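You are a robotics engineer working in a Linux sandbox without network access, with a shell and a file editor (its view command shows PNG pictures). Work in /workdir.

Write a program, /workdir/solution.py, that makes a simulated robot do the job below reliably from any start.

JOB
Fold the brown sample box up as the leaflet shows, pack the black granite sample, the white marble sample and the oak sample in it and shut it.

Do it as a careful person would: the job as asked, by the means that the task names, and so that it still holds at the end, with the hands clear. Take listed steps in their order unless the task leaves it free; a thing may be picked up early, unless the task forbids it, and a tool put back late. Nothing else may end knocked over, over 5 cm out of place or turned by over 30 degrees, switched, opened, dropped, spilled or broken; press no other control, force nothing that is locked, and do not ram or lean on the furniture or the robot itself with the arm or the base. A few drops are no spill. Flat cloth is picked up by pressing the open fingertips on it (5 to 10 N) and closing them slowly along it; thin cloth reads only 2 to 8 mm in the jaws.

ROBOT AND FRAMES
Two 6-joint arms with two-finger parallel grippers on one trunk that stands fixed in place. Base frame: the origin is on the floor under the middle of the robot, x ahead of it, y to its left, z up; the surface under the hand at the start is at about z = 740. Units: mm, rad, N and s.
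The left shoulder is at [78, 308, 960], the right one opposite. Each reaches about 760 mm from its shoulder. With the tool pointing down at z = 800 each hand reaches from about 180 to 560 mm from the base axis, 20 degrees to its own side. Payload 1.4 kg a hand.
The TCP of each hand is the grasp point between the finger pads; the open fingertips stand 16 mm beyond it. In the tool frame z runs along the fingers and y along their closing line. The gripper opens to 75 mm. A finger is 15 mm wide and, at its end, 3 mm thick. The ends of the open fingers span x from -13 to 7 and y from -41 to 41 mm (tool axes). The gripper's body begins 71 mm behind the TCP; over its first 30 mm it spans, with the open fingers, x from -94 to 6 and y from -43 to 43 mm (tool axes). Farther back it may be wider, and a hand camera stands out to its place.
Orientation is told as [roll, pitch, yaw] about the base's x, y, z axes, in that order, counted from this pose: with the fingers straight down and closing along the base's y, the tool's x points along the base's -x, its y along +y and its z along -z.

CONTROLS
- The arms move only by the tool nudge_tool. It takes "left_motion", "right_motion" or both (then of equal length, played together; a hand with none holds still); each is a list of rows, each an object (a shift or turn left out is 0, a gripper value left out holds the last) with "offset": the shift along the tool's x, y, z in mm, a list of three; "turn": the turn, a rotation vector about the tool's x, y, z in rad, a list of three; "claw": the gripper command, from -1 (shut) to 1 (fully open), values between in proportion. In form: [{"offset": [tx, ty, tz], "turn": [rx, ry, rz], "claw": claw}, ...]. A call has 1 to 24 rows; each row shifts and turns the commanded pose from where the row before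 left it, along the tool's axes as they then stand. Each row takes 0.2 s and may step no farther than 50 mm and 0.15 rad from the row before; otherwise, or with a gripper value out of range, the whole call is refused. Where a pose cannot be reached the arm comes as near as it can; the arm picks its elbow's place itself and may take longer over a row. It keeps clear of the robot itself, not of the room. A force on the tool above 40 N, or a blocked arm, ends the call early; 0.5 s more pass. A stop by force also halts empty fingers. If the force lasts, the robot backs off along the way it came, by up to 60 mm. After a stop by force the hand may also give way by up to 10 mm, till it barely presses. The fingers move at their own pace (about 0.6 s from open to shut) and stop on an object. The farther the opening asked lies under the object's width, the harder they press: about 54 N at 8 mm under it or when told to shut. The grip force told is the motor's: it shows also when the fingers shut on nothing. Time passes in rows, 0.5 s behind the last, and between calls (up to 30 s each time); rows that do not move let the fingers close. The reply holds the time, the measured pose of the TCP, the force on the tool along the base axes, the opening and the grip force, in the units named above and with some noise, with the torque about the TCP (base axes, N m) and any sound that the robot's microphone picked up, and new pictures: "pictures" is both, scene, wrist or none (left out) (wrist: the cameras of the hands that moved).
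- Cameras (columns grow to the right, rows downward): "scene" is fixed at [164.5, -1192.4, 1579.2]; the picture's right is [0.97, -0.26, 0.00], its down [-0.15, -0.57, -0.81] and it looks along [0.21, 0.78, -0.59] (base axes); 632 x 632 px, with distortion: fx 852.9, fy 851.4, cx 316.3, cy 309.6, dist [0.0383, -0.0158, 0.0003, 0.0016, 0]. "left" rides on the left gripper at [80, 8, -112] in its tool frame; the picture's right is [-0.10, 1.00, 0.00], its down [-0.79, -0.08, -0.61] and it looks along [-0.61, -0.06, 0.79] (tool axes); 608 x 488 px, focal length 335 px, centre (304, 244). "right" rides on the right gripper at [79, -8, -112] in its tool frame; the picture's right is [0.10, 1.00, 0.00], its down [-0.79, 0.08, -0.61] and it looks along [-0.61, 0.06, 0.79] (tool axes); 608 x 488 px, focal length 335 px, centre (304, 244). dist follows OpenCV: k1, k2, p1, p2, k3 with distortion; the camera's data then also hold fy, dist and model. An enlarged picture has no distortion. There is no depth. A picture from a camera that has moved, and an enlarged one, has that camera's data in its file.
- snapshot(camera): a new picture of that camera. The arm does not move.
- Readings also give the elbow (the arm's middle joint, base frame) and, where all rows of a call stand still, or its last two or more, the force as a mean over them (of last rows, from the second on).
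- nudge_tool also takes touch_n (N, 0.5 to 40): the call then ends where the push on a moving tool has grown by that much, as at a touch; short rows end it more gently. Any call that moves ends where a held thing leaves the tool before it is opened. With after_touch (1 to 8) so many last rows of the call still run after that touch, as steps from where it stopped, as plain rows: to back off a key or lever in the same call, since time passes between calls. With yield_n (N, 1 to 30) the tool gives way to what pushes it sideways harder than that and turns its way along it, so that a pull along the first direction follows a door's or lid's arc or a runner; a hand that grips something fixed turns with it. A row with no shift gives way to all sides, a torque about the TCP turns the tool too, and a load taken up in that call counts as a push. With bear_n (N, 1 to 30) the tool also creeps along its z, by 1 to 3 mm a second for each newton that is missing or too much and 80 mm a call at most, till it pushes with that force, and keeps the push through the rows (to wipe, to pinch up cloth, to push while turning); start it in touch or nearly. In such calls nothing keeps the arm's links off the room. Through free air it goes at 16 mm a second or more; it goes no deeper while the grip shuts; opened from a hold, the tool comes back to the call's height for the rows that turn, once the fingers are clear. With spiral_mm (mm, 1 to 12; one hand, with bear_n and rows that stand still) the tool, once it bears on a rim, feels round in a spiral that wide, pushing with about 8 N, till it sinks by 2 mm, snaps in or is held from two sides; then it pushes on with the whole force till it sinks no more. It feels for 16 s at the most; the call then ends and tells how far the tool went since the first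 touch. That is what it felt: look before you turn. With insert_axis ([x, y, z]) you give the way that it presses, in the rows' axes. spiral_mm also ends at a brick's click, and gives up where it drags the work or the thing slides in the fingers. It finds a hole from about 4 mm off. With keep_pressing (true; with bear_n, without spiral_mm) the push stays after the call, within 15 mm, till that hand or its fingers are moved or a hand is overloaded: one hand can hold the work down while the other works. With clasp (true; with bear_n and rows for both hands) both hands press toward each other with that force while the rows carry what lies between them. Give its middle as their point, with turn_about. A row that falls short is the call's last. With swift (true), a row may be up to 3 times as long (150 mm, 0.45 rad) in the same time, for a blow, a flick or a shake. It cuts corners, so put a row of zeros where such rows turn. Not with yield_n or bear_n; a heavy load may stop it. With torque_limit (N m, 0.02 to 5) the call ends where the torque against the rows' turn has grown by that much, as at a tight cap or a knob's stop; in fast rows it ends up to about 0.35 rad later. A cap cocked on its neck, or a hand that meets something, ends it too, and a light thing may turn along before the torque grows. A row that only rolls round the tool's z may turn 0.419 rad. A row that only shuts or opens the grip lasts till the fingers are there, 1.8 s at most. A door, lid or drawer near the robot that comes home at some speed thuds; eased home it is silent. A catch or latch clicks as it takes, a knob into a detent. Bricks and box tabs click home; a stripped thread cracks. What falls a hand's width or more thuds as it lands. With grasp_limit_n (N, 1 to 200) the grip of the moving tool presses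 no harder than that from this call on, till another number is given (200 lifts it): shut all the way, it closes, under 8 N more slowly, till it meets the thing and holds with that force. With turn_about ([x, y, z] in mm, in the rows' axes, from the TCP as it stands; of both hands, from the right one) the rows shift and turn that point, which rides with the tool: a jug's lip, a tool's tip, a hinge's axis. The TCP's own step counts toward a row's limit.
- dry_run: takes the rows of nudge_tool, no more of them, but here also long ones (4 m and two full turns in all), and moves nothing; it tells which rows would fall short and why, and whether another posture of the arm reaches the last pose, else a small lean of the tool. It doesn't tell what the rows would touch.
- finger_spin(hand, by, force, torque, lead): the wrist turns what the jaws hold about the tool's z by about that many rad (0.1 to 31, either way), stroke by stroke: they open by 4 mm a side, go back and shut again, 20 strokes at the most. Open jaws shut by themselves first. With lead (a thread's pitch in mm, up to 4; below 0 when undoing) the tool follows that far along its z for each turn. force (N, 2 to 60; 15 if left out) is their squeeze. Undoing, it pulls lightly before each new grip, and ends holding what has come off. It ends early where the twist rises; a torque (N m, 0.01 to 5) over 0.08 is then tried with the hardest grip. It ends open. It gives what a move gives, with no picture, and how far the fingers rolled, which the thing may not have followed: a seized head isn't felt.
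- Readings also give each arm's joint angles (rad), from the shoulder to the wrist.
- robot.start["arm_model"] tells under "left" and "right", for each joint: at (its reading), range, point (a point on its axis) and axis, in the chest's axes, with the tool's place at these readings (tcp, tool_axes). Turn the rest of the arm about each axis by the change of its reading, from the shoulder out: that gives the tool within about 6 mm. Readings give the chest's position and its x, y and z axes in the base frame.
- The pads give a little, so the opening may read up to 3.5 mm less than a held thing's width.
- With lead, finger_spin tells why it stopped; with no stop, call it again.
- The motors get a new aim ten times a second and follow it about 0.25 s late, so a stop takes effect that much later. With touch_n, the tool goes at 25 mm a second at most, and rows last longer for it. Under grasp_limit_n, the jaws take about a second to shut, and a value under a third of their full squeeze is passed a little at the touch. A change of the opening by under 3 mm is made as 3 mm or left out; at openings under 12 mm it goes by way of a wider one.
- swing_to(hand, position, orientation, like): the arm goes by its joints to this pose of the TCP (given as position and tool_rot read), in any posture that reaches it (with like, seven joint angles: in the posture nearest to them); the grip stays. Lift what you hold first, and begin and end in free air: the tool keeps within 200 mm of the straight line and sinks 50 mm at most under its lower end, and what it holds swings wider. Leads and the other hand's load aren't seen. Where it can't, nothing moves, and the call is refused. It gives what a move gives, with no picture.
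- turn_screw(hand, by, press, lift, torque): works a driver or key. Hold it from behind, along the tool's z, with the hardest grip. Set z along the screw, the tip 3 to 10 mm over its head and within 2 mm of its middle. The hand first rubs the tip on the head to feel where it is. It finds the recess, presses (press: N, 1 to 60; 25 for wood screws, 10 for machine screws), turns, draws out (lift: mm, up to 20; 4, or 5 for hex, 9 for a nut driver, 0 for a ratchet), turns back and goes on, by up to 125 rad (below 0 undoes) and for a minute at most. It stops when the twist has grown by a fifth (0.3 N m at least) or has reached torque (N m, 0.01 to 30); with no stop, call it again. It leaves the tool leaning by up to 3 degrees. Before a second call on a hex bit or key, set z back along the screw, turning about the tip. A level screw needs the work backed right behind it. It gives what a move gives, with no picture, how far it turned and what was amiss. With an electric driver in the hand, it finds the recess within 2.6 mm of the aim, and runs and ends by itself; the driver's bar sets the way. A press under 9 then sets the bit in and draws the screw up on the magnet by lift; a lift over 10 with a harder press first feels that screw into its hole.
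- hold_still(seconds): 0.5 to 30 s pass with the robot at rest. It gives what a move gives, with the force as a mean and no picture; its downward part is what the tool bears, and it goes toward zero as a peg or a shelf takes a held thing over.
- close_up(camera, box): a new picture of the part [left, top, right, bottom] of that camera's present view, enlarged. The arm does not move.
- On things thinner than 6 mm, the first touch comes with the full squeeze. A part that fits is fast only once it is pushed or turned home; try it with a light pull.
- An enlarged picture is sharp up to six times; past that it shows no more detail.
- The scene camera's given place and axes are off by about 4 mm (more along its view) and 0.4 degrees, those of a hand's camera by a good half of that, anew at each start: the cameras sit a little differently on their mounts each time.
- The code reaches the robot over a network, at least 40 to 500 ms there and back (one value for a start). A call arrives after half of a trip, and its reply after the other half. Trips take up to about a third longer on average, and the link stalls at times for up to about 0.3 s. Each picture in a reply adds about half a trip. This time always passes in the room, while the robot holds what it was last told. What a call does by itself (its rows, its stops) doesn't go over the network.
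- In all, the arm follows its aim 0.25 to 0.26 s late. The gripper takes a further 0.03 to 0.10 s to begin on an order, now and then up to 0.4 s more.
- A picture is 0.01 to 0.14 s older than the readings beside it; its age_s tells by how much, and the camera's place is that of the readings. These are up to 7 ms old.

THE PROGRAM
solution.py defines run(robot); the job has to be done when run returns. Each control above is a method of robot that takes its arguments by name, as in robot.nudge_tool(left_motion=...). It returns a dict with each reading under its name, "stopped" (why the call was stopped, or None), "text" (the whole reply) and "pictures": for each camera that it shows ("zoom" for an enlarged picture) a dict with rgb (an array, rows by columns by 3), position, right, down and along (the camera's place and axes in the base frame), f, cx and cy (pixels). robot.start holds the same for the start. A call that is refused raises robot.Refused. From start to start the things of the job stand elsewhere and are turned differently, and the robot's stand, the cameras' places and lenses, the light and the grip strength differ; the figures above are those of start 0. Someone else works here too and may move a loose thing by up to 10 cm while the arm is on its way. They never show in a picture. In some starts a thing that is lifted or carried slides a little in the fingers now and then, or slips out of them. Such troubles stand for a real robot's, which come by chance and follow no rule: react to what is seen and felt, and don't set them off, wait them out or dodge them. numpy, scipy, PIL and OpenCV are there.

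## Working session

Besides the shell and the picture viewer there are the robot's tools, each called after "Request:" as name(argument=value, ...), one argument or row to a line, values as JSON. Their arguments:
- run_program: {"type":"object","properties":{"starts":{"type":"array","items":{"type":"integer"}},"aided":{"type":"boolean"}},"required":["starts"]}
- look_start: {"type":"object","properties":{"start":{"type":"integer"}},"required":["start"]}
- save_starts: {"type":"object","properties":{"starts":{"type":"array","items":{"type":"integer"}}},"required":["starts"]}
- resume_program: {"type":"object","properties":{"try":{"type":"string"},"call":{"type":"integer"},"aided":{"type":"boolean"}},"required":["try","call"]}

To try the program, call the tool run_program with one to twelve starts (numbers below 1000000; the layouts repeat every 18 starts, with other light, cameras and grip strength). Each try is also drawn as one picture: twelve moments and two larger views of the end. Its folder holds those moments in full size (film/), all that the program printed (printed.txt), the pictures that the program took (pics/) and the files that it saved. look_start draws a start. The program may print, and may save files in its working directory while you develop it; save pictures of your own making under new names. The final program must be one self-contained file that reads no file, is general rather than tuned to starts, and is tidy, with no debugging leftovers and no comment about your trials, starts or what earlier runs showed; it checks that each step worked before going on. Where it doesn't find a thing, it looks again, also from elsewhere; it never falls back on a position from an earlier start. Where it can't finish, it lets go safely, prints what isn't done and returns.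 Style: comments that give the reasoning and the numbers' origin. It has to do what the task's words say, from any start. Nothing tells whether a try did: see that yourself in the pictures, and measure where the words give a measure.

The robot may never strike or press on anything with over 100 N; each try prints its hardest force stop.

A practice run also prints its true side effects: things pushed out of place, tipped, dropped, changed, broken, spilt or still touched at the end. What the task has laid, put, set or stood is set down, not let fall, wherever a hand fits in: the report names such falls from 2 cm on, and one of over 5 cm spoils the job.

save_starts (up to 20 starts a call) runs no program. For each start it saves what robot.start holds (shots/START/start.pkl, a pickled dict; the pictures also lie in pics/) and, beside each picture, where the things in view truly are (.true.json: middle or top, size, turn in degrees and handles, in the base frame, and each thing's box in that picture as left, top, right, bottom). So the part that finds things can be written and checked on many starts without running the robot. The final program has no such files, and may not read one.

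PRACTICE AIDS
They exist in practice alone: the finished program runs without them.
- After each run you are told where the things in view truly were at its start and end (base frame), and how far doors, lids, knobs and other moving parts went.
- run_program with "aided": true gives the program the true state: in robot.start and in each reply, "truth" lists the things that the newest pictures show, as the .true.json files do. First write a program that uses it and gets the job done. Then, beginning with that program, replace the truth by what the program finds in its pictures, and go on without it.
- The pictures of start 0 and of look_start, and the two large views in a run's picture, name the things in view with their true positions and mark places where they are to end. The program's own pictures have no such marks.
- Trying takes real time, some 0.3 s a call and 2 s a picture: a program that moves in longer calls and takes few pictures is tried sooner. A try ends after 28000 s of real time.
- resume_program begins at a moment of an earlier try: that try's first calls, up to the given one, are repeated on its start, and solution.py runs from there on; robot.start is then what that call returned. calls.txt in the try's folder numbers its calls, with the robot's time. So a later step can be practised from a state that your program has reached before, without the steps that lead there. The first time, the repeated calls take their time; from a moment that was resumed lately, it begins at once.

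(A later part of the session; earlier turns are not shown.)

```bash
cd /workdir
mkdir -p src; cat > src/a_geo.py <<'EOF'
import math
import pickle

import cv2
import numpy as np
from scipy.ndimage import map_coordinates
from scipy.optimize import least_squares
from scipy.spatial.transform import Rotation

np.set_printoptions(precision=1, suppress=True, linewidth=200)
A = np.array
DOWN = np.diag([-1.0, 1.0, -1.0])
HANDS = ("left", "right")
EX, EY, EZ = np.eye(3)


def rv(v):
    """Rotation matrix of a rotation vector."""
    x, y, z = v
    a = math.sqrt(x * x + y * y + z * z)
    if a < 1e-12:
        return np.eye(3)
    K = A([[0, -z, y], [z, 0, -x], [-y, x, 0]]) / a
    return np.eye(3) + math.sin(a) * K + (1 - math.cos(a)) * K @ K


def logr(R):
    """Rotation vector of a rotation matrix."""
    w = A([R[2, 1] - R[1, 2], R[0, 2] - R[2, 0], R[1, 0] - R[0, 1]]) / 2
    s, c = math.sqrt(w @ w), (R[0, 0] + R[1, 1] + R[2, 2] - 1) / 2
    if c < -0.99:
        return Rotation.from_matrix(R).as_rotvec()
    return w if s < 1e-9 else w * math.atan2(s, c) / s


def Rx(deg):
    return rv(EX * math.radians(deg))


def Ry(deg):
    return rv(EY * math.radians(deg))


def Rz(deg):
    return rv(EZ * math.radians(deg))


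def from_rpy(rpy):
    return Rotation.from_euler("xyz", rpy).as_matrix() @ DOWN


def to_rpy(R):
    return Rotation.from_matrix(R @ DOWN).as_euler("xyz")


def unit(v):
    return A(v, float) / np.linalg.norm(v)


def sind(deg):
    return math.sin(math.radians(deg))


def cosd(deg):
    return math.cos(math.radians(deg))
EOF
cat > src/b_arm.py <<'EOF'


# ---------------------------------------------------------------- arms
JOINTS = [0, 1, 3, 4, 5, 6]
KP = A([80, 80, 80, 10, 10, 10.0])
STICK = np.radians([0.35, 1.3, 1.0, 0.8, 0.9, 0.8])
BACKLASH = np.radians([0.14, 0.05, 0.04, 0.06, 0.10, 0.09])
SAG = np.radians([0, 0.08, 0.1, 0.25, 0.3, 0.1])
MASS = A([1.5, 1.0, 0.45, 0.4, 0.8])
TIP = 16.0


class Arm:
    def __init__(self, name, start):
        m = start["arm_model"][name]
        chest = A([0, 0, 960.0])
        self.name = name
        self.q0 = A(m["at"])[JOINTS]
        self.lim = A(m["range"])[JOINTS]
        self.pt = A(m["point"])[JOINTS] + chest
        self.ax = A([unit(a) for a in A(m["axis"])[JOINTS]])
        self.p0 = A(m["tcp"]) + chest
        U, _, V = np.linalg.svd(A(m["tool_axes"]).T)
        self.R0 = U @ V
        self.K = A([[[0, -z, y], [z, 0, -x], [-y, x, 0]] for x, y, z in self.ax])
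        self.K2 = self.K @ self.K
        cam = start["pictures"][name]
        p, R = A(start[name + "_position"]), from_rpy(start[name + "_tool_rot"])
        self.cam_p = R.T @ (cam["position"] - p)
        U, _, V = np.linalg.svd(R.T @ np.c_[cam["right"], cam["down"], cam["along"]])
        self.cam_R = U @ V
        self.cal = np.zeros(15)
        self.q = self.q0.copy()
        self.cmd = self.q0.copy()
        self.aim = self.q0.copy()
        self.way = np.zeros(6)
        self.lag = np.zeros(6)
        self.bias = np.zeros(6)
        self.claw = 1.0
        self.width = 75.0

    def chain(self, q):
        d = q - self.q0
        Rs = np.eye(3) + np.sin(d)[:, None, None] * self.K + (1 - np.cos(d))[:, None, None] * self.K2
        R, t = np.eye(3), np.zeros(3)
        P, W = np.empty((6, 3)), np.empty((6, 3))
        for i in range(6):
            P[i], W[i] = R @ self.pt[i] + t, R @ self.ax[i]
            R = R @ Rs[i]
            t = P[i] - R @ self.pt[i]
        return R @ self.p0 + t, R @ self.R0, P, W

    def fk(self, q):
        return self.chain(q)[:2]

    def jac(self, q):
        p, R, P, W = self.chain(q)
        d = p - P
        lin = W[:, [1, 2, 0]] * d[:, [2, 0, 1]] - W[:, [2, 0, 1]] * d[:, [1, 2, 0]]
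        return p, R, np.vstack([lin.T, W.T])

    def weight(self, q):
        p, R, P, W = self.chain(q)
        com = np.vstack([(P[1:5] + P[2:6]) / 2, p + R @ [-45, 0, -100]])
        tau = np.zeros(6)
        for j in range(1, 6):
            d = MASS[j - 1:] @ (com[j - 1:] - P[j]) * 9.81e-3
            tau[j] = W[j, 1] * d[0] - W[j, 0] * d[1]
        return tau

    def bend(self, q, lag, cal=None, tau=None):
        cal = self.cal if cal is None else cal
        tau = self.weight(q) if tau is None else tau
        return cal[:6] + SAG * tau * (1 + np.r_[0, cal[12:15], cal[14], cal[14]]) + lag

    def true(self, q=None):
        lag = self.lag if q is None else 0
        q = self.q if q is None else q
        return self.fk(q + self.bend(q, lag))

    def camera(self, p, R, cal=None):
        cal = self.cal if cal is None else cal
        return p + R @ (self.cam_p + cal[6:9]), R @ rv(cal[9:12]) @ self.cam_R

    def ik(self, p, R, q=None, margin=0.04):
        q = (self.aim if q is None else q).copy()
        w = A([1, 1, 1, 60, 60, 60.0])
        lo, hi = self.lim[:, 0] + margin, self.lim[:, 1] - margin
        for it in range(40):
            if it % 4 == 0:
                bend = self.bend(q, 0)
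            pc, Rc, J = self.jac(q + bend)
            e = np.r_[p - pc, logr(R @ Rc.T)] * w
            if np.abs(e).max() < 0.03:
                if it % 4 == 0:
                    break
                continue
            J = J * w[:, None]
            dq = np.linalg.solve(J.T @ J + 9 * np.eye(6), J.T @ e)
            stuck = ((q <= lo) & (dq < 0)) | ((q >= hi) & (dq > 0))
            if stuck.any():
                J[:, stuck] = 0
                dq = np.linalg.solve(J.T @ J + 9 * np.eye(6), J.T @ e)
            q = np.clip(q + dq * min(1, 0.4 / max(np.abs(dq).max(), 1e-9)), lo, hi)
        return q, np.linalg.norm(e)

    def read(self, reply):
        q = A(reply[self.name + "_joint angles"])[JOINTS]
        # The pose is told more finely than the joint angles: refine them by it.
        p, R, J = self.jac(q)
        w = A([1, 1, 1, 500, 500, 500.0]) / 0.25
        e = np.r_[A(reply[self.name + "_position"]) - p, logr(from_rpy(reply[self.name + "_tool_rot"]) @ R.T)]
        J = J * w[:, None]
        q = q + np.linalg.solve(J.T @ J + np.eye(6) / 0.001 ** 2, J.T @ (e * w))
        self.lag = np.clip(self.lag - (q - self.q), -BACKLASH, BACKLASH)
        self.q = q
        self.width = reply[self.name + "_grip_width"]
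        self.grip = reply[self.name + "_finger_force"]
        self.force = A(reply[self.name + "_wrist_force"])

    def tip(self):
        p, R = self.true()
        return p + TIP * R[:, 2]

    def command(self, q, force):
        """Joint command that brings the joints to q against their friction, pushing with force."""
        step = q - self.aim
        self.way = np.clip(self.way + step / np.radians(0.06), -1, 1)
        self.aim = q
        cmd = q + self.way * STICK + self.bias
        if force is not None:
            p, R, J = self.jac(q)
            cmd = cmd + J.T @ np.r_[force, np.cross(TIP * R[:, 2], force)] * 1e-3 / KP
        return np.clip(cmd, self.lim[:, 0] + 0.01, self.lim[:, 1] - 0.01)


class Rig:
    def __init__(self, robot):
        self.robot = robot
        self.arms = {h: Arm(h, robot.start) for h in HANDS}
        self.calls = 0
        self.last = robot.start
        self.push = {h: None for h in HANDS}

    def __getstate__(self):
        return {k: v for k, v in self.__dict__.items() if k not in ("robot", "last")}

    def call(self, name, **kw):
        self.calls += 1
        r = getattr(self.robot, name)(**kw)
        if "left_position" in r:
            for arm in self.arms.values():
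                arm.read(r)
            self.last = r
            if r["stopped"]:
                print("STOP", self.calls, r["stopped"])
            extra = [l for l in r["text"].split("\n") if not l.startswith(("t:", "left_", "right_", "chest", "left joints", "right joints"))]
            if extra:
                print("TEXT", self.calls, extra)
        return r

    def play(self, tracks, rest=1, **kw):
        """tracks: hand -> list of (joints, claw, force), one a row."""
        n = max(len(t) for t in tracks.values())
        cmds = {}
        for h, t in tracks.items():
            arm = self.arms[h]
            t = list(t) + [t[-1]] * (n - len(t) + rest)
            cmds[h] = [(arm.cmd, arm.claw)] + [(arm.command(q, f), c) for q, c, f in t]
            self.push[h] = t[-1][2]
        rows = {h: [] for h in tracks}
        for i in range(n + rest):
            parts = 1
            while True:
                new = {}
                for h, c in cmds.items():
                    (qa, ca), (qb, cb) = c[i], c[i + 1]
                    ps = [self.arms[h].fk(qa + (qb - qa) * k / parts) for k in range(parts + 1)]
                    new[h] = [{"offset": (a[1].T @ (b[0] - a[0])).tolist(), "turn": logr(a[1].T @ b[1]).tolist(),
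                               "claw": float(cb)} for a, b in zip(ps, ps[1:])]
                if all(np.linalg.norm(r["offset"]) < 48 and np.linalg.norm(r["turn"]) < 0.145
                       for rs in new.values() for r in rs):
                    break
                parts += 1
            for h in tracks:
                rows[h] += new[h]
        for h, c in cmds.items():
            self.arms[h].cmd, self.arms[h].claw = c[-1]
        total = len(next(iter(rows.values())))
        size = math.ceil(total / math.ceil(total / 24))
        for i in range(0, total, size):
            extra = kw if i + size >= total else {k: v for k, v in kw.items() if k != "pictures"}
            r = self.call("nudge_tool", **{h + "_motion": rs[i:i + size] for h, rs in rows.items()}, **extra)
        return r

    def line(self, h, poses, step=8.0, claw=None, force=None):
        """Track that takes the fingertips in straight lines through poses [(tip, R), ...]."""
        arm = self.arms[h]
        q = arm.aim
        p, R = arm.true(q)
        p = p + TIP * R[:, 2]
        claw = arm.claw if claw is None else claw
        track = []
        for p1, R1 in poses:
            w = logr(R1 @ R.T)
            n = max(1, math.ceil(np.linalg.norm(p1 - p) / step - 0.01), math.ceil(np.linalg.norm(w) * 200 / step - 0.01))
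            for k in range(1, n + 1):
                Rk = rv(w * k / n) @ R
                q, err = arm.ik(p + (p1 - p) * k / n - TIP * Rk[:, 2], Rk, q)
                track.append((q, claw, force))
            if err > 1:
                print("REACH", h, p1, round(err, 1), np.degrees(q))
            p, R = A(p1, float), R1
        return track

    def joint_track(self, h, q1, claw=None, step=35.0):
        arm = self.arms[h]
        q0 = arm.aim
        claw = arm.claw if claw is None else claw
        n = max(1, math.ceil((np.abs(q1 - q0) * [400, 400, 400, 300, 250, 250]).max() / step))
        return [(q0 + (q1 - q0) * k / n, claw, None) for k in range(1, n + 1)]

    def go(self, h, p, R, step=8.0, claw=None, force=None, **kw):
        return self.play({h: self.line(h, [(A(p, float), R)], step, claw, force)}, **kw)

    def settle(self, hands, tol=0.7, tries=3):
        """Correct what friction and the sag of the servos have left over (in free air only)."""
        for _ in range(tries):
            tracks = {}
            for h in hands:
                arm = self.arms[h]
                e = arm.aim - arm.q
                J = arm.jac(arm.q)[2]
                if np.linalg.norm(J[:3] @ e) > tol or np.linalg.norm(J[3:] @ e) > 0.015:
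                    big = np.abs(e) * np.linalg.norm(J[:3], axis=0) > tol / 3
                    turned = big & (e * arm.way <= 0)
                    arm.bias += np.where(big & ~turned, e, 0)
                    arm.way = np.where(big, np.sign(e), arm.way)
                    tracks[h] = [(arm.aim, arm.claw, None)]
            if not tracks:
                return
            self.play(tracks, rest=2)

    def error(self, h):
        arm = self.arms[h]
        p, R = arm.true(arm.aim)
        return arm.tip() - p - TIP * R[:, 2]
EOF
cat > src/c_vis.py <<'EOF'


# ---------------------------------------------------------------- cameras
class Cam:
    def __init__(self, pic, p=None, R=None):
        self.rgb = pic["rgb"]
        self.p = A(pic["position"], float) if p is None else p
        self.R = np.c_[pic["right"], pic["down"], pic["along"]] if R is None else R
        self.f = A([pic["f"], pic.get("fy", pic["f"])])
        self.c = A([pic["cx"], pic["cy"]])
        self.dist = pic.get("dist")

    def project(self, P, p=None, R=None):
        d = (P - (self.p if p is None else p)) @ (self.R if R is None else R)
        xy = d[..., :2] / np.maximum(d[..., 2:], 1.0)
        if self.dist is not None:
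            k1, k2, p1, p2, k3 = self.dist
            x, y = xy[..., 0], xy[..., 1]
            r2 = np.minimum(x * x + y * y, 1.0)
            g = 1 + r2 * (k1 + r2 * (k2 + r2 * k3))
            xy = np.stack([x * g + 2 * p1 * x * y + p2 * (r2 + 2 * x * x),
                           y * g + p1 * (r2 + 2 * y * y) + 2 * p2 * x * y], -1)
        return self.c + self.f * xy


HALF = [(0, 181.3), (33.4, 181.3), (34.7, 184.5), (66, 184.5), (67.4, 181.3), (85.4, 181.3), (88.2, 135.5), (88.2, 128.5),
        (92.5, 128.5), (92.5, 87), (91.5, 81.5), (91.5, 78.5), (94.6, 78.5), (94.6, 138.8), (126, 138.8), (136, 119),
        (136, 78.5), (138, 78.5), (138, -78.5), (136, -78.5), (136, -112.5), (126, -131.5), (94.6, -131.5), (94.6, -78.5),
        (91, -78.5), (91, -128.5), (86.8, -128.5), (86.8, -135), (93.3, -135.2), (102, -140.5), (110.3, -150.5),
        (119.3, -165.6), (125, -177.3), (125, -259.8), (87.5, -275), (86.8, -281.8), (81.5, -282), (70, -319.6), (0, -319.6)]
OUTLINE = A(HALF + [(-x, y) for x, y in HALF[::-1]])
SLOT = A([(32, 73.6), (68.6, 73.6), (68.6, 78.3), (32, 78.3), (32, 73.6)])
TABLE = 740.0


def outline_samples(step=4):
    P, N = [], []
    for poly in (OUTLINE, SLOT, SLOT[::-1] * [-1, 1]):
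        for a, b in zip(poly[:-1], poly[1:]):
            L = np.linalg.norm(b - a)
            if L >= 6:
                t = (b - a) / L
                for s in np.linspace(2, L - 2, max(1, int(L / step))):
                    P.append([*(a + t * s), 3.0])
                    N.append([-t[1], t[0], 0])
    return A(P), A(N)


def box_frame(pose):
    return A([pose[0], pose[1], TABLE]), Rz(pose[2])


def hand_mask(h):
    m = np.zeros((488, 608), np.uint8)
    cv2.fillPoly(m, [A([(0, 400), (60, 300), (150, 245), (195, 175), (232, 175), (230, 330), (365, 330), (365, 185), (415, 185),
                        (580, 370), (500, 488), (0, 488)])], 1)
    return m if h == "right" else m[:, ::-1].copy()


def match_outline(cam, pose, mask, reach):
    P0, N = outline_samples()
    o, Rb = box_frame(pose)
    P, N = P0 @ Rb.T + o, N @ Rb.T
    f = cam.rgb.astype(np.float32)
    F = cv2.GaussianBlur(f[..., 0] - f[..., 2], (0, 0), 0.7)
    H, W = F.shape
    uv = cam.project(P)
    t = cam.project(P + np.cross(N, EZ)) - uv
    n = np.c_[-t[:, 1], t[:, 0]] / (np.linalg.norm(t, axis=1)[:, None] + 1e-9)
    n *= np.sign(((cam.project(P + N) - uv) * n).sum(1))[:, None]
    ok = (uv > 5).all(1) & (uv < [W - 5, H - 5]).all(1) & ((P - cam.p) @ cam.R[:, 2] > 30)
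    s = np.arange(-reach - 1, reach + 1.01, 0.25)
    q = uv[:, None] + s[None, :, None] * n[:, None]
    v = map_coordinates(F, [q[..., 1] - 0.5, q[..., 0] - 0.5], order=1, mode="nearest")
    g, s = v[:, :-4] - v[:, 4:], s[2:-2]
    m = map_coordinates(mask, [q[..., 1], q[..., 0]], order=0, mode="nearest")[:, 2:-2]
    g = g * (m == 0)
    ok &= (m[:, len(s) // 2] == 0) & (g.max(1) > 8)
    w = np.clip(g - 0.6 * g.max(1)[:, None], 0, None) * (np.abs(s - s[g.argmax(1)][:, None]) < 2)
    at = uv + ((w * s).sum(1) / (w.sum(1) + 1e-9))[:, None] * n
    return P0[ok], at[ok], n[ok]


def locate_camera(cam, pose, mask, reaches=(40, 30, 20, 12, 6, 3, 2, 2)):
    p0, R0 = cam.p, cam.R
    o, Rb = box_frame(pose)
    x = np.zeros(6)
    for reach in reaches:
        P, at, n = match_outline(cam, pose, mask, reach)
        Pw = P @ Rb.T + o

        def res(x):
            return np.r_[((cam.project(Pw, p0 + x[:3], rv(x[3:]) @ R0) - at) * n).sum(1), x[:3] / 60 * reach, x[3:] / 0.3 * reach]
        r = least_squares(res, x, loss="cauchy", f_scale=max(0.4, reach / 4), x_scale=[1, 1, 1, .003, .003, .003], max_nfev=12)
        x = r.x
        cam.p, cam.R = p0 + x[:3], rv(x[3:]) @ R0
    e = np.abs(r.fun[:-6])
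    good = e < 1.0
    return P[good], at[good], n[good], np.median(e) if len(e) else 9


CAL_SIGMA = np.r_[np.radians([0.7, 1, 1, 2.2, 2, 2]), 2.3, 2.3, 2.3, np.radians([0.25] * 3), 0.5, 0.7, 0.7]


def calibrate(rig, shots, pose):
    """shots: (hand, q, lag, cam, P, at, n)."""
    taus = [rig.arms[s[0]].weight(s[1]) for s in shots]
    infos = []
    o, Rb = box_frame(pose)
    for h, q, lag, cam, P, at, n, pose_k in shots:
        ok, Rk = box_frame(pose_k)
        pc, Rc = Rk.T @ (cam.p - ok), Rk.T @ cam.R
        def res(x):
            return ((cam.project(P, pc + x[:3], rv(x[3:]) @ Rc) - at) * n).sum(1)
        J = A([(res(d) - res(d * 0)) / d.sum() for d in np.diag([.1] * 3 + [3e-4] * 3)]).T
        C = np.linalg.inv(J.T @ J / 1.0 ** 2 + 1e-6 * np.eye(6)) + np.diag([0.6] * 3 + [0.002] * 3) ** 2
        infos.append((pc, Rc, np.linalg.cholesky(np.linalg.inv(C)).T))

    def res(x):
        o, Rb = box_frame(x[30:33])
        out = [x[:30] / np.r_[CAL_SIGMA, CAL_SIGMA], (x[30:33] - pose) / 30]
        for s, tau, (pc, Rc, L) in zip(shots, taus, infos):
            arm = rig.arms[s[0]]
            cal = x[:15] if s[0] == "left" else x[15:30]
            p, R = arm.camera(*arm.fk(s[1] + arm.bend(s[1], s[2], cal, tau)), cal)
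            out.append(L @ np.r_[Rb.T @ (p - o) - pc, logr(Rb.T @ R @ Rc.T)])
        return np.concatenate(out)
    x0 = np.r_[rig.arms["left"].cal, rig.arms["right"].cal, pose]
    r = least_squares(res, x0, loss="soft_l1", f_scale=2.0, x_scale=np.r_[CAL_SIGMA, CAL_SIGMA, 1, 1, 1])
    rig.arms["left"].cal, rig.arms["right"].cal = r.x[:15], r.x[15:30]
    return r.x[30:33], r.fun[33:].reshape(-1, 6)
EOF
cat > src/x_dev.py <<'EOF'


# ---------------------------------------------------------------- dev helpers
def truth(rig):
    return {t["name"].replace("brown sample box ", ""): t for t in rig.last.get("truth", [])}
def angles(rig):
    return {k: v["now"] for k, v in truth(rig).items() if "now" in v and abs(v["now"]) > 0.4}
def true_box(rig):
    b = truth(rig).get("brown sample box")
    return None if b is None else (b["centre"], (b["yaw"]) % 360 - 180, b["tilt"])
def save(rig, name, **kw):
    pickle.dump((rig, kw), open(name + ".pkl", "wb"))
    print("CHECKPOINT", name, rig.calls)
def load(robot, path):
    rig, kw = pickle.load(open("/workdir/runs/" + path + ".pkl", "rb"))
    rig.robot, rig.last = robot, robot.start
    return rig, kw
def zoom(rig, P, half=60):
    u, v = Cam(rig.scene).project(A(P, float))
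    u = min(max(u, half), 632 - half); v = min(max(v, half), 632 - half)
    r = rig.call("close_up", camera="scene", box=[int(u - half), int(v - half), int(u + half), int(v + half)])
    if "truth" in r: rig.last = r
    return r
def park(rig, h):
    sg = 1 if h == "left" else -1
    arm = rig.arms[h]
    return rig.joint_track(h, arm.ik(A([230, 440 * sg, 930.]), Rz(40 * sg) @ DOWN, arm.q0)[0])
def dev_calibrate(rig):
    rig.scene = dict(rig.robot.start["pictures"]["scene"]); rig.scene["rgb"] = None
    c, th, _ = true_box(rig)
    pose = A([c[0], c[1], th], float)
    shots = []
    rig.play({"left": park(rig, "left")})
    for h, sg in (("right", -1), ("left", 1)):
        arm = rig.arms[h]
        for dx, dy, z, pitch, lean, roll in [(-30, -40, 930, -5, 0, 0), (-30, -40, 880, -10, 20, 70), (-30, -20, 850, -25, -20, 0), (-30, -40, 880, -10, -15, -70), (-30, 0, 840, 0, 15, -20)]:
            p = A([c[0] + dx, c[1] + dy, z])
            az = math.degrees(math.atan2(p[1] - 300 * sg, p[0] - 60))
            q, e = arm.ik(p, Rz(az) @ Ry(pitch) @ Rx(lean) @ Rz(roll) @ DOWN)
            rig.play({h: rig.joint_track(h, q)}, rest=3)
            e0 = rig.error(h)
            r = rig.call("snapshot", camera=h)
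            cam = Cam(r["pictures"][h], *arm.camera(*arm.true()))
            P, at, n, e = locate_camera(cam, pose, hand_mask(h))
            cam.rgb = None
            rig.settle([h])
            print(h, len(P), round(e, 2), e0, rig.error(h), rig.calls)
            if len(P) > 80 and e < 0.4: shots.append((h, qq, lag, cam, P, at, n, pose)) if False else None
        rig.play({h: park(rig, h)})
EOF
python3 - <<'EOF'
s=open('/workdir/src/x_dev.py').read()
s=s.replace("""            e0 = rig.error(h)
""","""            e0 = rig.error(h); qq, lag = arm.q.copy(), arm.lag.copy()
""").replace(" if False else None","")
s+="""    pose2, e = calibrate(rig, shots, pose)
    print("pose", pose, pose2, "res", np.round(e.std(0), 2), [(np.degrees(a.cal[:6]), a.cal[6:9], a.cal[12:]) for a in rig.arms.values()])
    rig.pose = pose2
"""
open('/workdir/src/x_dev.py','w').write(s)
EOF
cat > dev/e.py <<'EOF'
def run(robot):
    rig=Rig(robot)
    dev_calibrate(rig)
    save(rig,'cal')
    o,Rb=box_frame(rig.pose)
    arm=rig.arms['right']
    rig.play({'right':rig.joint_track('right',arm.ik(o+[-20,-100,70],Rz(20)@DOWN)[0])},rest=3,pictures='wrist')
    rig.call('close_up',camera='right',box=[160,150,280,250])
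    rig.call('close_up',camera='right',box=[330,150,450,250])
    rig.play({'right':[(arm.aim,-1,None)]},rest=4,pictures='wrist')
    rig.call('close_up',camera='right',box=[245,160,365,260])
    R=Rz(20)@DOWN
    rig.go('right',o+[-20,-100,12],R,rest=2); rig.settle(['right'])
    for z in (9,6,4,2,0,-2,-4,-6):
        rig.go('right',o+[-20,-100,z],R,rest=2)
        print(z,arm.tip()-o,arm.force)
    rig.go('right',o+[-20,-100,80],R)
EOF
cat > mk.sh <<'EOF'
#!/bin/bash
cd /workdir; cat src/[a-w]_*.py src/x_dev.py ${1:-dev/e.py} > solution.py; python3 -c "import ast;ast.parse(open('solution.py').read())"
EOF
chmod +x mk.sh; ./mk.sh
```

```text
(no output)
```

Request:
run_program(
  starts=[4],
  aided=true,
)

```text
start 4: the program crashed; ended at 98 s after 53 calls; force stops 0; side effects: none; picture: runs/006_start4/film.png
truly, at the start (base frame, mm): brown sample box middle [430.0, -36.0, 741.0], turned 163.0 degrees; black granite sample middle [463.0, 298.0, 762.0], turned -109.0 degrees; brown sample box inside top [429.0, -37.0, 743.0], turned 163.0 degrees; white marble sample middle [541.0, 266.0, 762.0], turned -116.0 degrees; oak sample middle [620.0, 235.0, 762.0], turned -110.0 degrees; brown sample box right side middle [320.0, -2.0, 741.0], turned to 0.0 degrees (shut 90.0, open 0.0); brown sample box right back ear middle [289.0, -103.0, 741.0], turned to 0.0 degrees (shut 90.0, open 0.0); brown sample box right front ear middle [351.0, 100.0, 741.0], turned to -0.0 degrees (shut 90.0, open 0.0); brown sample box back wall middle [399.0, -137.0, 741.0], turned to -0.0 degrees (shut 90.0, open 0.0); brown sample box right lid wing middle [269.0, -205.0, 741.0], turned to 0.0 degrees (shut 90.0, open 0.0); brown sample box front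 wall middle [460.0, 65.0, 741.0], turned to -0.0 degrees (shut 90.0, open 0.0); brown sample box wall top middle [468.0, 91.0, 741.0], turned to -0.0 degrees (shut 90.0, open 0.0); brown sample box inner wall middle [476.0, 116.0, 741.0], turned to 0.0 degrees (shut 90.0, open 0.0); brown sample box lid middle [370.0, -232.0, 741.0], turned to 0.0 degrees (shut 90.0, open 0.0); sample board middle [541.0, 266.0, 746.0], turned -112.0 degrees; brown sample box left side middle [540.0, -69.0, 741.0], turned to 0.0 degrees (shut 90.0, open 0.0)
truly, at the end (base frame, mm): brown sample box middle [430.0, -36.0, 741.0], turned 163.0 degrees; black granite sample middle [463.0, 298.0, 762.0], turned -109.0 degrees; brown sample box inside top [429.0, -37.0, 743.0], turned 163.0 degrees; white marble sample middle [541.0, 266.0, 762.0], turned -116.0 degrees; oak sample middle [620.0, 235.0, 762.0], turned -110.0 degrees; brown sample box lid flap middle [343.0, -324.0, 741.0], turned to 0.0 degrees (shut 90.0, open 0.0); brown sample box right lid wing middle [269.0, -205.0, 741.0], turned to 0.0 degrees (shut 90.0, open 0.0); brown sample box lid middle [370.0, -232.0, 741.0], turned to 0.0 degrees (shut 90.0, open 0.0); green plug middle [456.0, 578.0, 758.0], turned -172.0 degrees; brown sample box left lid wing middle [470.0, -266.0, 741.0], turned to 0.0 degrees (shut 90.0, open 0.0); blue plug middle [492.0, 619.0, 758.0], turned 180.0 degrees; brown sample box right back ear middle [289.0, -103.0, 741.0], turned to 0.0 degrees (shut 90.0, open 0.0); brown sample box back wall middle [399.0, -137.0, 741.0], turned to -0.0 degrees (shut 90.0, open 0.0); sample board middle [541.0, 266.0, 746.0], turned -112.0 degrees; brown sample box left back ear middle [509.0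, -169.0, 741.0], turned to 0.0 degrees (shut 90.0, open 0.0)
truly, parts that move: brown sample box right side turns from 90 (shut) to 0 (open) degrees: 0 at the start, 0 to 0 on the way, 0 at the end; brown sample box right back ear turns from 90 (shut) to 0 (open) degrees: 0 at the start, 0 to 0 on the way, 0 at the end; brown sample box right front ear turns from 90 (shut) to 0 (open) degrees: -0 at the start, -0 to -0 on the way, -0 at the end; brown sample box back wall turns from 90 (shut) to 0 (open) degrees: -0 at the start, -0 to -0 on the way, -0 at the end; brown sample box right lid wing turns from 90 (shut) to 0 (open) degrees: 0 at the start, 0 to 0 on the way, 0 at the end; brown sample box front wall turns from 90 (shut) to 0 (open) degrees: -0 at the start, -0 to -0 on the way, -0 at the end; brown sample box wall top turns from 90 (shut) to 0 (open) degrees: -0 at the start, -0 to -0 on the way, -0 at the end; brown sample box inner wall turns from 90 (shut) to 0 (open) degrees: 0 at the start, 0 to 0 on the way, 0 at the end
right 255 0.2 [-2.5 -3.   0.1] [ 0.1 -1.  -1. ] 6
right 236 0.17 [ 1.8  1.2 -2. ] [-0.1  1.7  1.6] 11
right 197 0.15 [-1.8  0.8  2.4] [-1.1 -0.5 -2.2] 16
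right 165 0.16 [-1.4  1.7  0.6] [-1.7 -0.5 -1.5] 21
right 171 0.18 [2.9 0.2 1.5] [3.3 1.4 2.5] 26
TEXT 28 ['left hand out of reach, approached as far as the arm can: row 21 (row 21: joint 4 at its end (1 is at the shoulder); short by 13.0 mm and 0.017 rad)']
left 216 0.14 [5.  2.7 0.3] [  9.1  -8.7 -10.4] 32
left 225 0.22 [ 7.1 -6.7 20.4] [0.3 1.8 0.4] 37
left 187 0.18 [-1.2 -2.7  0.1] [-1.3  0.8 -1.1] 42
left 204 0.21 [2.7 2.6 7.2] [ 0.3 -1.3  0.3] 47
left 216 0.2 [-2.2  1.3 -1.4] [  7.7 -10.2 -45.6] 52
pose [430. -36. -17.] [437.8 -34.3 -16.3] res [0.7 2.1 0.8 1.  1.8 1.9] [(array([-1. , -0.7, -0.4, -1.2, -1.2, -1.9]), array([-4.9,  1.4,  4.9]), array([ 0. , -0.4,  0.1])), (array([ 0. , -0.6, -0.2, -2.7, -0.9, -0.6]), array([3.2, 3.1, 1.1]), array([-0.5, -0. ,  0.4]))]
Traceback (most recent call last):
  File "solution.py", line 499, in run
    save(rig,'cal')
    ~~~~^^^^^^^^^^^
  File "solution.py", line 455, in save
    pickle.dump((rig, kw), open(name + ".pkl", "wb"))
    ~~~~~~~~~~~^^^^^^^^^^^^^^^^^^^^^^^^^^^^^^^^^^^^^^
_pickle.PicklingError: Can't pickle <class '<run_path>.Rig'>: import of module '<run_path>' failed
```

```bash
cd /workdir; python3 - <<'EOF'
s=open('/workdir/src/x_dev.py').read()
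a=s.index('def save(');b=s.index('def zoom(')
s=s[:a]+'''def save(rig, name, **kw):
    d = {k: v for k, v in rig.__dict__.items() if k not in ("robot", "last", "arms")}
    pickle.dump((d, {h: a.__dict__ for h, a in rig.arms.items()}, kw), open(name + ".pkl", "wb"))
    print("CHECKPOINT", name, rig.calls)
def load(robot, path):
    d, arms, kw = pickle.load(open("/workdir/runs/" + path + ".pkl", "rb"))
    rig = Rig.__new__(Rig); rig.__dict__.update(d); rig.arms = {}
    for h, a in arms.items():
        rig.arms[h] = Arm.__new__(Arm); rig.arms[h].__dict__.update(a)
    rig.robot, rig.last = robot, robot.start
    return rig, kw
'''+s[b:]
s=s.replace("p = A([c[0] + dx, c[1] + dy, z])\n","p = A([c[0] + dx, c[1] + dy, z])\n            if h == 'left': p += [-20, 60, 0]; pitch -= 12\n")
s=s.replace("            rig.settle([h])\n","").replace("e0, rig.error(h), rig.calls","e0, rig.calls")
open('/workdir/src/x_dev.py','w').write(s)
s=open('/workdir/src/b_arm.py').read()
s=s.replace("""        self.pt = A(m["point"])""","""        self.lim[2, 0] = 0.45
        self.pt = A(m["point"])""")
a=s.index('    def __getstate__');b=s.index('    def call(')
s=s[:a]+s[b:]
open('/workdir/src/b_arm.py','w').write(s)
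EOF
cat > dev/e.py <<'EOF'
def run(robot):
    rig=Rig(robot)
    dev_calibrate(rig)
    save(rig,'cal')
    o,Rb=box_frame(rig.pose)
    arm=rig.arms['right']
    rig.play({'right':rig.joint_track('right',arm.ik(o+[-20,-100,70],Rz(20)@DOWN)[0])},rest=3,pictures='wrist')
    rig.call('close_up',camera='right',box=[160,150,280,250])
    rig.call('close_up',camera='right',box=[330,150,450,250])
    rig.play({'right':[(arm.aim,-1,None)]},rest=4,pictures='wrist')
    rig.call('close_up',camera='right',box=[245,160,365,260])
    np.set_printoptions(precision=2)
    q0=arm.cmd.copy();L=[]
    def raw(q,n=1,rest=1):
        qs=[arm.cmd+(q-arm.cmd)*k/n for k in range(n+1)]
        ps=[arm.fk(x) for x in qs]
        rows=[{"offset": (a[1].T @ (b[0] - a[0])).tolist(), "turn": logr(a[1].T @ b[1]).tolist()} for a, b in zip(ps, ps[1:])]+[{}]*rest
        arm.cmd=q; rig.call('nudge_tool',right_motion=rows); L.append((q,arm.q.copy(),arm.force))
    for s in list(np.arange(0.3,3.1,0.3))+list(np.arange(2.7,-3.1,-0.3))+list(np.arange(-2.7,2.1,0.3))+[2.1]*3:
        raw(q0+np.radians(s)*A([.5,1,1,1,1,1]))
    for s,n in [(-3,12),(3,12),(-3,6),(3,6),(-3,3),(3,3),(-3,1),(3,1)]:
        raw(q0+np.radians(s)*A([.5,1,-1,1,1,1]),n,0);raw(arm.cmd,1,0)
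    pickle.dump(L,open('id.pkl','wb'))
EOF
./mk.sh
```

```text
(no output)
```

Request:
run_program(
  starts=[4],
  aided=true,
)

```text
start 4: the program crashed; ended at 142 s after 91 calls; force stops 0; side effects: none; picture: runs/007_start4/film.png
truly, at the start (base frame, mm): brown sample box middle [430.0, -36.0, 741.0], turned 163.0 degrees; black granite sample middle [463.0, 298.0, 762.0], turned -109.0 degrees; brown sample box inside top [429.0, -37.0, 743.0], turned 163.0 degrees; white marble sample middle [541.0, 266.0, 762.0], turned -116.0 degrees; oak sample middle [620.0, 235.0, 762.0], turned -110.0 degrees; brown sample box right side middle [320.0, -2.0, 741.0], turned to 0.0 degrees (shut 90.0, open 0.0); brown sample box right back ear middle [289.0, -103.0, 741.0], turned to 0.0 degrees (shut 90.0, open 0.0); brown sample box right front ear middle [351.0, 100.0, 741.0], turned to -0.0 degrees (shut 90.0, open 0.0); brown sample box back wall middle [399.0, -137.0, 741.0], turned to -0.0 degrees (shut 90.0, open 0.0); brown sample box right lid wing middle [269.0, -205.0, 741.0], turned to 0.0 degrees (shut 90.0, open 0.0); brown sample box front wall middle [460.0, 65.0, 741.0], turned to -0.0 degrees (shut 90.0, open 0.0); brown sample box wall top middle [468.0, 91.0, 741.0], turned to -0.0 degrees (shut 90.0, open 0.0); brown sample box inner wall middle [476.0, 116.0, 741.0], turned to 0.0 degrees (shut 90.0, open 0.0); brown sample box lid middle [370.0, -232.0, 741.0], turned to 0.0 degrees (shut 90.0, open 0.0); sample board middle [541.0, 266.0, 746.0], turned -112.0 degrees; brown sample box left side middle [540.0, -69.0, 741.0], turned to 0.0 degrees (shut 90.0, open 0.0)
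truly, at the end (base frame, mm): brown sample box middle [430.0, -36.0, 741.0], turned 163.0 degrees; black granite sample middle [463.0, 298.0, 762.0], turned -109.0 degrees; brown sample box inside top [429.0, -37.0, 743.0], turned 163.0 degrees; white marble sample middle [541.0, 266.0, 762.0], turned -116.0 degrees; oak sample middle [620.0, 235.0, 762.0], turned -110.0 degrees; brown sample box back wall middle [399.0, -137.0, 741.0], turned to -0.0 degrees (shut 90.0, open 0.0); brown sample box left back ear middle [509.0, -169.0, 741.0], turned to 0.0 degrees (shut 90.0, open 0.0); brown sample box lid middle [370.0, -232.0, 741.0], turned to 0.0 degrees (shut 90.0, open 0.0); brown sample box right back ear middle [289.0, -103.0, 741.0], turned to 0.0 degrees (shut 90.0, open 0.0); brown sample box left side middle [540.0, -69.0, 741.0], turned to 0.0 degrees (shut 90.0, open 0.0); brown sample box left lid wing middle [470.0, -266.0, 741.0], turned to 0.0 degrees (shut 90.0, open 0.0); brown sample box right lid wing middle [269.0, -205.0, 741.0], turned to 0.0 degrees (shut 90.0, open 0.0); brown sample box right side middle [320.0, -2.0, 741.0], turned to 0.0 degrees (shut 90.0, open 0.0); brown sample box lid flap middle [343.0, -324.0, 741.0], turned to 0.0 degrees (shut 90.0, open 0.0); brown sample box front wall middle [460.0, 65.0, 741.0], turned to -0.0 degrees (shut 90.0, open 0.0); brown sample box wall top middle [468.0, 91.0, 741.0], turned to -0.0 degrees (shut 90.0, open 0.0)
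truly, parts that move: brown sample box right side turns from 90 (shut) to 0 (open) degrees: 0 at the start, 0 to 0 on the way, 0 at the end; brown sample box right back ear turns from 90 (shut) to 0 (open) degrees: 0 at the start, 0 to 0 on the way, 0 at the end; brown sample box right front ear turns from 90 (shut) to 0 (open) degrees: -0 at the start, -0 to -0 on the way, -0 at the end; brown sample box back wall turns from 90 (shut) to 0 (open) degrees: -0 at the start, -0 to -0 on the way, -0 at the end; brown sample box right lid wing turns from 90 (shut) to 0 (open) degrees: 0 at the start, 0 to 0 on the way, 0 at the end; brown sample box front wall turns from 90 (shut) to 0 (open) degrees: -0 at the start, -0 to -0 on the way, -0 at the end; brown sample box wall top turns from 90 (shut) to 0 (open) degrees: -0 at the start, -0 to -0 on the way, -0 at the end; brown sample box inner wall turns from 90 (shut) to 0 (open) degrees: 0 at the start, 0 to 0 on the way, 0 at the end
right 255 0.17 [-2.4 -3.2 -0.6] 3
right 240 0.16 [-2.4 -1.2 -4.2] 5
right 196 0.16 [-2.3 -0.5  0.2] 7
right 156 0.15 [-1.7  0.7 -4.3] 9
right 162 0.17 [-1.4 -0.6 -1.1] 11
left 262 0.25 [-6.2 -2.3 -0.7] 14
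left 227 0.18 [ 0.   1.8 -4. ] 16
left 242 0.22 [-1.9  0.  -3.3] 18
left 206 0.11 [ 1.3  2.2 -0.8] 20
left 250 0.22 [-0.3  2.2 -2. ] 22
pose [430. -36. -17.] [437.4 -33.7 -16.3] res [0.4 1.2 0.7 0.4 0.3 1.2] [(array([-1. , -0.7,  0.2, -1.7, -1.2, -1.9]), array([-5.7,  1.8,  3.7]), array([-0.3, -0. , -0.3])), (array([ 0.1, -0.6, -0.3, -2.6, -0.9, -0.6]), array([3.2, 2.7, 1.1]), array([-0.4, -0. ,  0.3]))]
CHECKPOINT cal 23
Traceback (most recent call last):
  File "solution.py", line 519, in run
    raw(q0+np.radians(s)*A([.5,1,-1,1,1,1]),n,0);raw(arm.cmd,1,0)
    ~~~^^^^^^^^^^^^^^^^^^^^^^^^^^^^^^^^^^^^^^^^^
  File "solution.py", line 515, in raw
    arm.cmd=q; rig.call('nudge_tool',right_motion=rows); L.append((q,arm.q.copy(),arm.force))
               ~~~~~~~~^^^^^^^^^^^^^^^^^^^^^^^^^^^^^^^^
  File "solution.py", line 213, in call
    r = getattr(self.robot, name)(**kw)
Refused: row 1 steps farther than a row can; nothing moved
```

```bash
cd /workdir; python3 - <<'EOF'
s=open('dev/e.py').read()
s=s.replace("""    rig=Rig(robot)
    dev_calibrate(rig)
    save(rig,'cal')
""","""    rig,_=load(robot,'007_start4/cal')
""").replace(",(-3,1),(3,1)","")
s='\n'.join(l for l in s.split('\n') if 'close_up' not in l).replace(",pictures='wrist'","")
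open('dev/e.py','w').write(s)
EOF
./mk.sh; python3 -c "
from PIL import Image
import glob
fs=sorted(glob.glob('runs/007_start4/pics/*.png'))[-5:]
print(fs,[Image.open(f).size for f in fs])
im=Image.new('RGB',(608*3,507))
for i,f in enumerate([fs[1],fs[2],fs[4]]): im.paste(Image.open(f),(i*608,0))
im.save('dev/a.png')
"
```

```text
['runs/007_start4/pics/032_right.png', 'runs/007_start4/pics/033_zoom.png', 'runs/007_start4/pics/034_zoom.png', 'runs/007_start4/pics/036_right.png', 'runs/007_start4/pics/037_zoom.png'] [(608, 488), (608, 488), (608, 488), (608, 488), (608, 488)]
```

Request:
resume_program(
  try="007_start4",
  call=23,
  aided=true,
)

```text
start 4: the program ran to its end; ended at 141 s after 64 calls; force stops 0; side effects: none; picture: runs/008_start4/film.png
truly, at the start (base frame, mm): brown sample box middle [430.0, -36.0, 741.0], turned 163.0 degrees; black granite sample middle [463.0, 298.0, 762.0], turned -109.0 degrees; brown sample box inside top [429.0, -37.0, 743.0], turned 163.0 degrees; white marble sample middle [541.0, 266.0, 762.0], turned -116.0 degrees; oak sample middle [620.0, 235.0, 762.0], turned -110.0 degrees; brown sample box right side middle [320.0, -2.0, 741.0], turned to 0.0 degrees (shut 90.0, open 0.0); brown sample box right back ear middle [289.0, -103.0, 741.0], turned to 0.0 degrees (shut 90.0, open 0.0); brown sample box right front ear middle [351.0, 100.0, 741.0], turned to -0.0 degrees (shut 90.0, open 0.0); brown sample box back wall middle [399.0, -137.0, 741.0], turned to -0.0 degrees (shut 90.0, open 0.0); brown sample box right lid wing middle [269.0, -205.0, 741.0], turned to 0.0 degrees (shut 90.0, open 0.0); brown sample box front wall middle [460.0, 65.0, 741.0], turned to -0.0 degrees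 (shut 90.0, open 0.0); brown sample box wall top middle [468.0, 91.0, 741.0], turned to -0.0 degrees (shut 90.0, open 0.0); brown sample box inner wall middle [476.0, 116.0, 741.0], turned to 0.0 degrees (shut 90.0, open 0.0); brown sample box lid middle [370.0, -232.0, 741.0], turned to 0.0 degrees (shut 90.0, open 0.0); sample board middle [541.0, 266.0, 746.0], turned -112.0 degrees; brown sample box left side middle [540.0, -69.0, 741.0], turned to 0.0 degrees (shut 90.0, open 0.0)
truly, at the end (base frame, mm): brown sample box middle [430.0, -36.0, 741.0], turned 163.0 degrees; black granite sample middle [463.0, 298.0, 762.0], turned -109.0 degrees; brown sample box inside top [429.0, -37.0, 743.0], turned 163.0 degrees; white marble sample middle [541.0, 266.0, 762.0], turned -116.0 degrees; oak sample middle [620.0, 235.0, 762.0], turned -110.0 degrees; brown sample box back wall middle [399.0, -137.0, 741.0], turned to -0.0 degrees (shut 90.0, open 0.0); brown sample box left back ear middle [509.0, -169.0, 741.0], turned to 0.0 degrees (shut 90.0, open 0.0); brown sample box lid middle [370.0, -232.0, 741.0], turned to 0.0 degrees (shut 90.0, open 0.0); brown sample box right back ear middle [289.0, -103.0, 741.0], turned to 0.0 degrees (shut 90.0, open 0.0); brown sample box left side middle [540.0, -69.0, 741.0], turned to 0.0 degrees (shut 90.0, open 0.0); brown sample box left lid wing middle [470.0, -266.0, 741.0], turned to 0.0 degrees (shut 90.0, open 0.0); brown sample box right side middle [320.0, -2.0, 741.0], turned to 0.0 degrees (shut 90.0, open 0.0); brown sample box right lid wing middle [269.0, -205.0, 741.0], turned to 0.0 degrees (shut 90.0, open 0.0); brown sample box lid flap middle [343.0, -324.0, 741.0], turned to 0.0 degrees (shut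 90.0, open 0.0); brown sample box front wall middle [460.0, 65.0, 741.0], turned to -0.0 degrees (shut 90.0, open 0.0); brown sample box wall top middle [468.0, 91.0, 741.0], turned to -0.0 degrees (shut 90.0, open 0.0)
truly, parts that move: brown sample box right side turns from 90 (shut) to 0 (open) degrees: 0 at the start, 0 to 0 on the way, 0 at the end; brown sample box right back ear turns from 90 (shut) to 0 (open) degrees: 0 at the start, 0 to 0 on the way, 0 at the end; brown sample box right front ear turns from 90 (shut) to 0 (open) degrees: -0 at the start, -0 to -0 on the way, -0 at the end; brown sample box back wall turns from 90 (shut) to 0 (open) degrees: -0 at the start, -0 to -0 on the way, -0 at the end; brown sample box right lid wing turns from 90 (shut) to 0 (open) degrees: 0 at the start, 0 to 0 on the way, 0 at the end; brown sample box front wall turns from 90 (shut) to 0 (open) degrees: -0 at the start, -0 to -0 on the way, -0 at the end; brown sample box wall top turns from 90 (shut) to 0 (open) degrees: -0 at the start, -0 to -0 on the way, -0 at the end; brown sample box inner wall turns from 90 (shut) to 0 (open) degrees: 0 at the start, 0 to 0 on the way, 0 at the end
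```

View /workdir/dev/a.png

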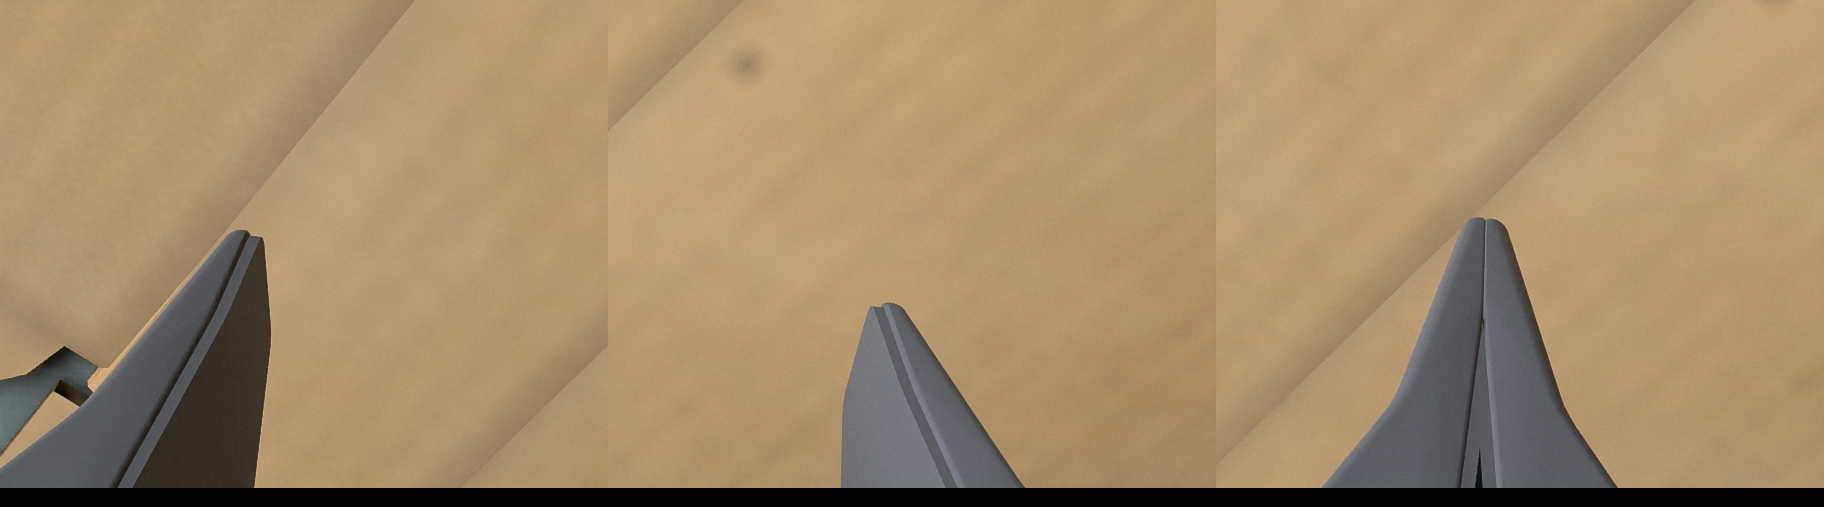

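```bash
cd /workdir; python3 -c "
import pickle,numpy as np
np.set_printoptions(precision=2,suppress=True,linewidth=200)
L=pickle.load(open('runs/008_start4/id.pkl','rb'))
q0=L[0][0]
for i,(c,q,f) in enumerate(L):
    if i%2==0 or i>48: print(i,'%.1f'%np.degrees(c-q0)[1],np.degrees(c-q))
"
```

```text
0 0.0 [-0.34  1.38 -1.02 -0.38  0.87  0.27]
2 0.6 [-0.08  1.15 -0.42  0.03  0.71  0.39]
4 1.2 [0.2  1.58 0.1  0.62 0.95 0.73]
6 1.8 [0.36 1.05 0.73 0.52 1.01 0.6 ]
8 2.4 [0.4  1.26 0.72 0.8  1.   0.87]
10 2.4 [0.24 0.77 0.75 0.04 0.55 0.4 ]
12 1.8 [ 0.13  0.18  0.17 -0.44  0.1  -0.18]
14 1.2 [-0.1  -0.38 -0.45 -0.86 -0.44 -0.63]
16 0.6 [-0.3  -1.   -0.42 -0.89 -0.85 -0.67]
18 0.0 [-0.2  -1.62 -0.54 -1.24 -0.69 -0.76]
20 -0.6 [-0.08 -2.18 -0.26 -1.27 -0.61 -0.45]
22 -1.2 [-0.37 -2.12 -0.63 -1.13 -0.82 -0.69]
24 -1.8 [-0.16 -1.49 -0.82 -0.56 -0.8  -0.46]
26 -2.4 [-0.26 -1.74 -1.12 -0.78 -1.01 -0.57]
28 -3.0 [-0.17 -1.92 -0.61 -1.24 -0.68 -0.7 ]
30 -3.0 [-0.17 -1.67 -0.43 -0.69 -0.55 -0.48]
32 -2.4 [ 0.02 -1.03  0.06 -0.12 -0.01  0.12]
34 -1.8 [ 0.21 -0.46  0.3   0.49  0.5   0.61]
36 -1.2 [0.35 0.14 0.18 1.02 0.83 0.76]
38 -0.6 [0.3  0.74 0.09 1.01 0.62 0.61]
40 0.0 [0.42 1.33 0.7  0.87 0.87 0.63]
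42 0.6 [0.43 1.6  0.4  1.01 0.78 0.54]
44 1.2 [0.41 1.28 0.54 0.78 0.9  0.71]
46 1.8 [0.6  1.34 0.71 0.87 0.92 0.86]
48 1.8 [0.5  1.33 0.6  0.86 0.73 0.83]
49 1.8 [0.5  1.33 0.6  0.86 0.73 0.83]
50 -3.3 [-0.39 -1.99  0.97 -1.15 -0.94 -1.03]
51 -3.3 [-0.4  -2.01  0.95 -1.09 -0.88 -0.93]
52 2.7 [ 0.48  1.29 -1.07  0.94  1.04  0.94]
53 2.7 [ 0.45  1.22 -1.05  0.81  0.78  0.63]
54 -3.3 [-0.31 -1.76  0.69 -1.01 -1.14 -0.89]
55 -3.3 [-0.29 -1.76  0.48 -0.71 -0.95 -0.65]
56 2.7 [ 0.3   1.21 -0.82  0.96  0.95  0.89]
57 2.7 [ 0.32  1.21 -0.84  0.66  0.81  0.66]
58 -3.3 [-0.19 -1.1   0.23 -1.16 -1.45 -1.06]
59 -3.3 [-0.23 -0.88 -0.04 -0.47 -1.13 -0.57]
60 2.7 [ 0.27  1.18 -1.23  1.35  1.24  1.09]
61 2.7 [ 0.27  1.16 -1.13  0.87  0.79  0.63]
```

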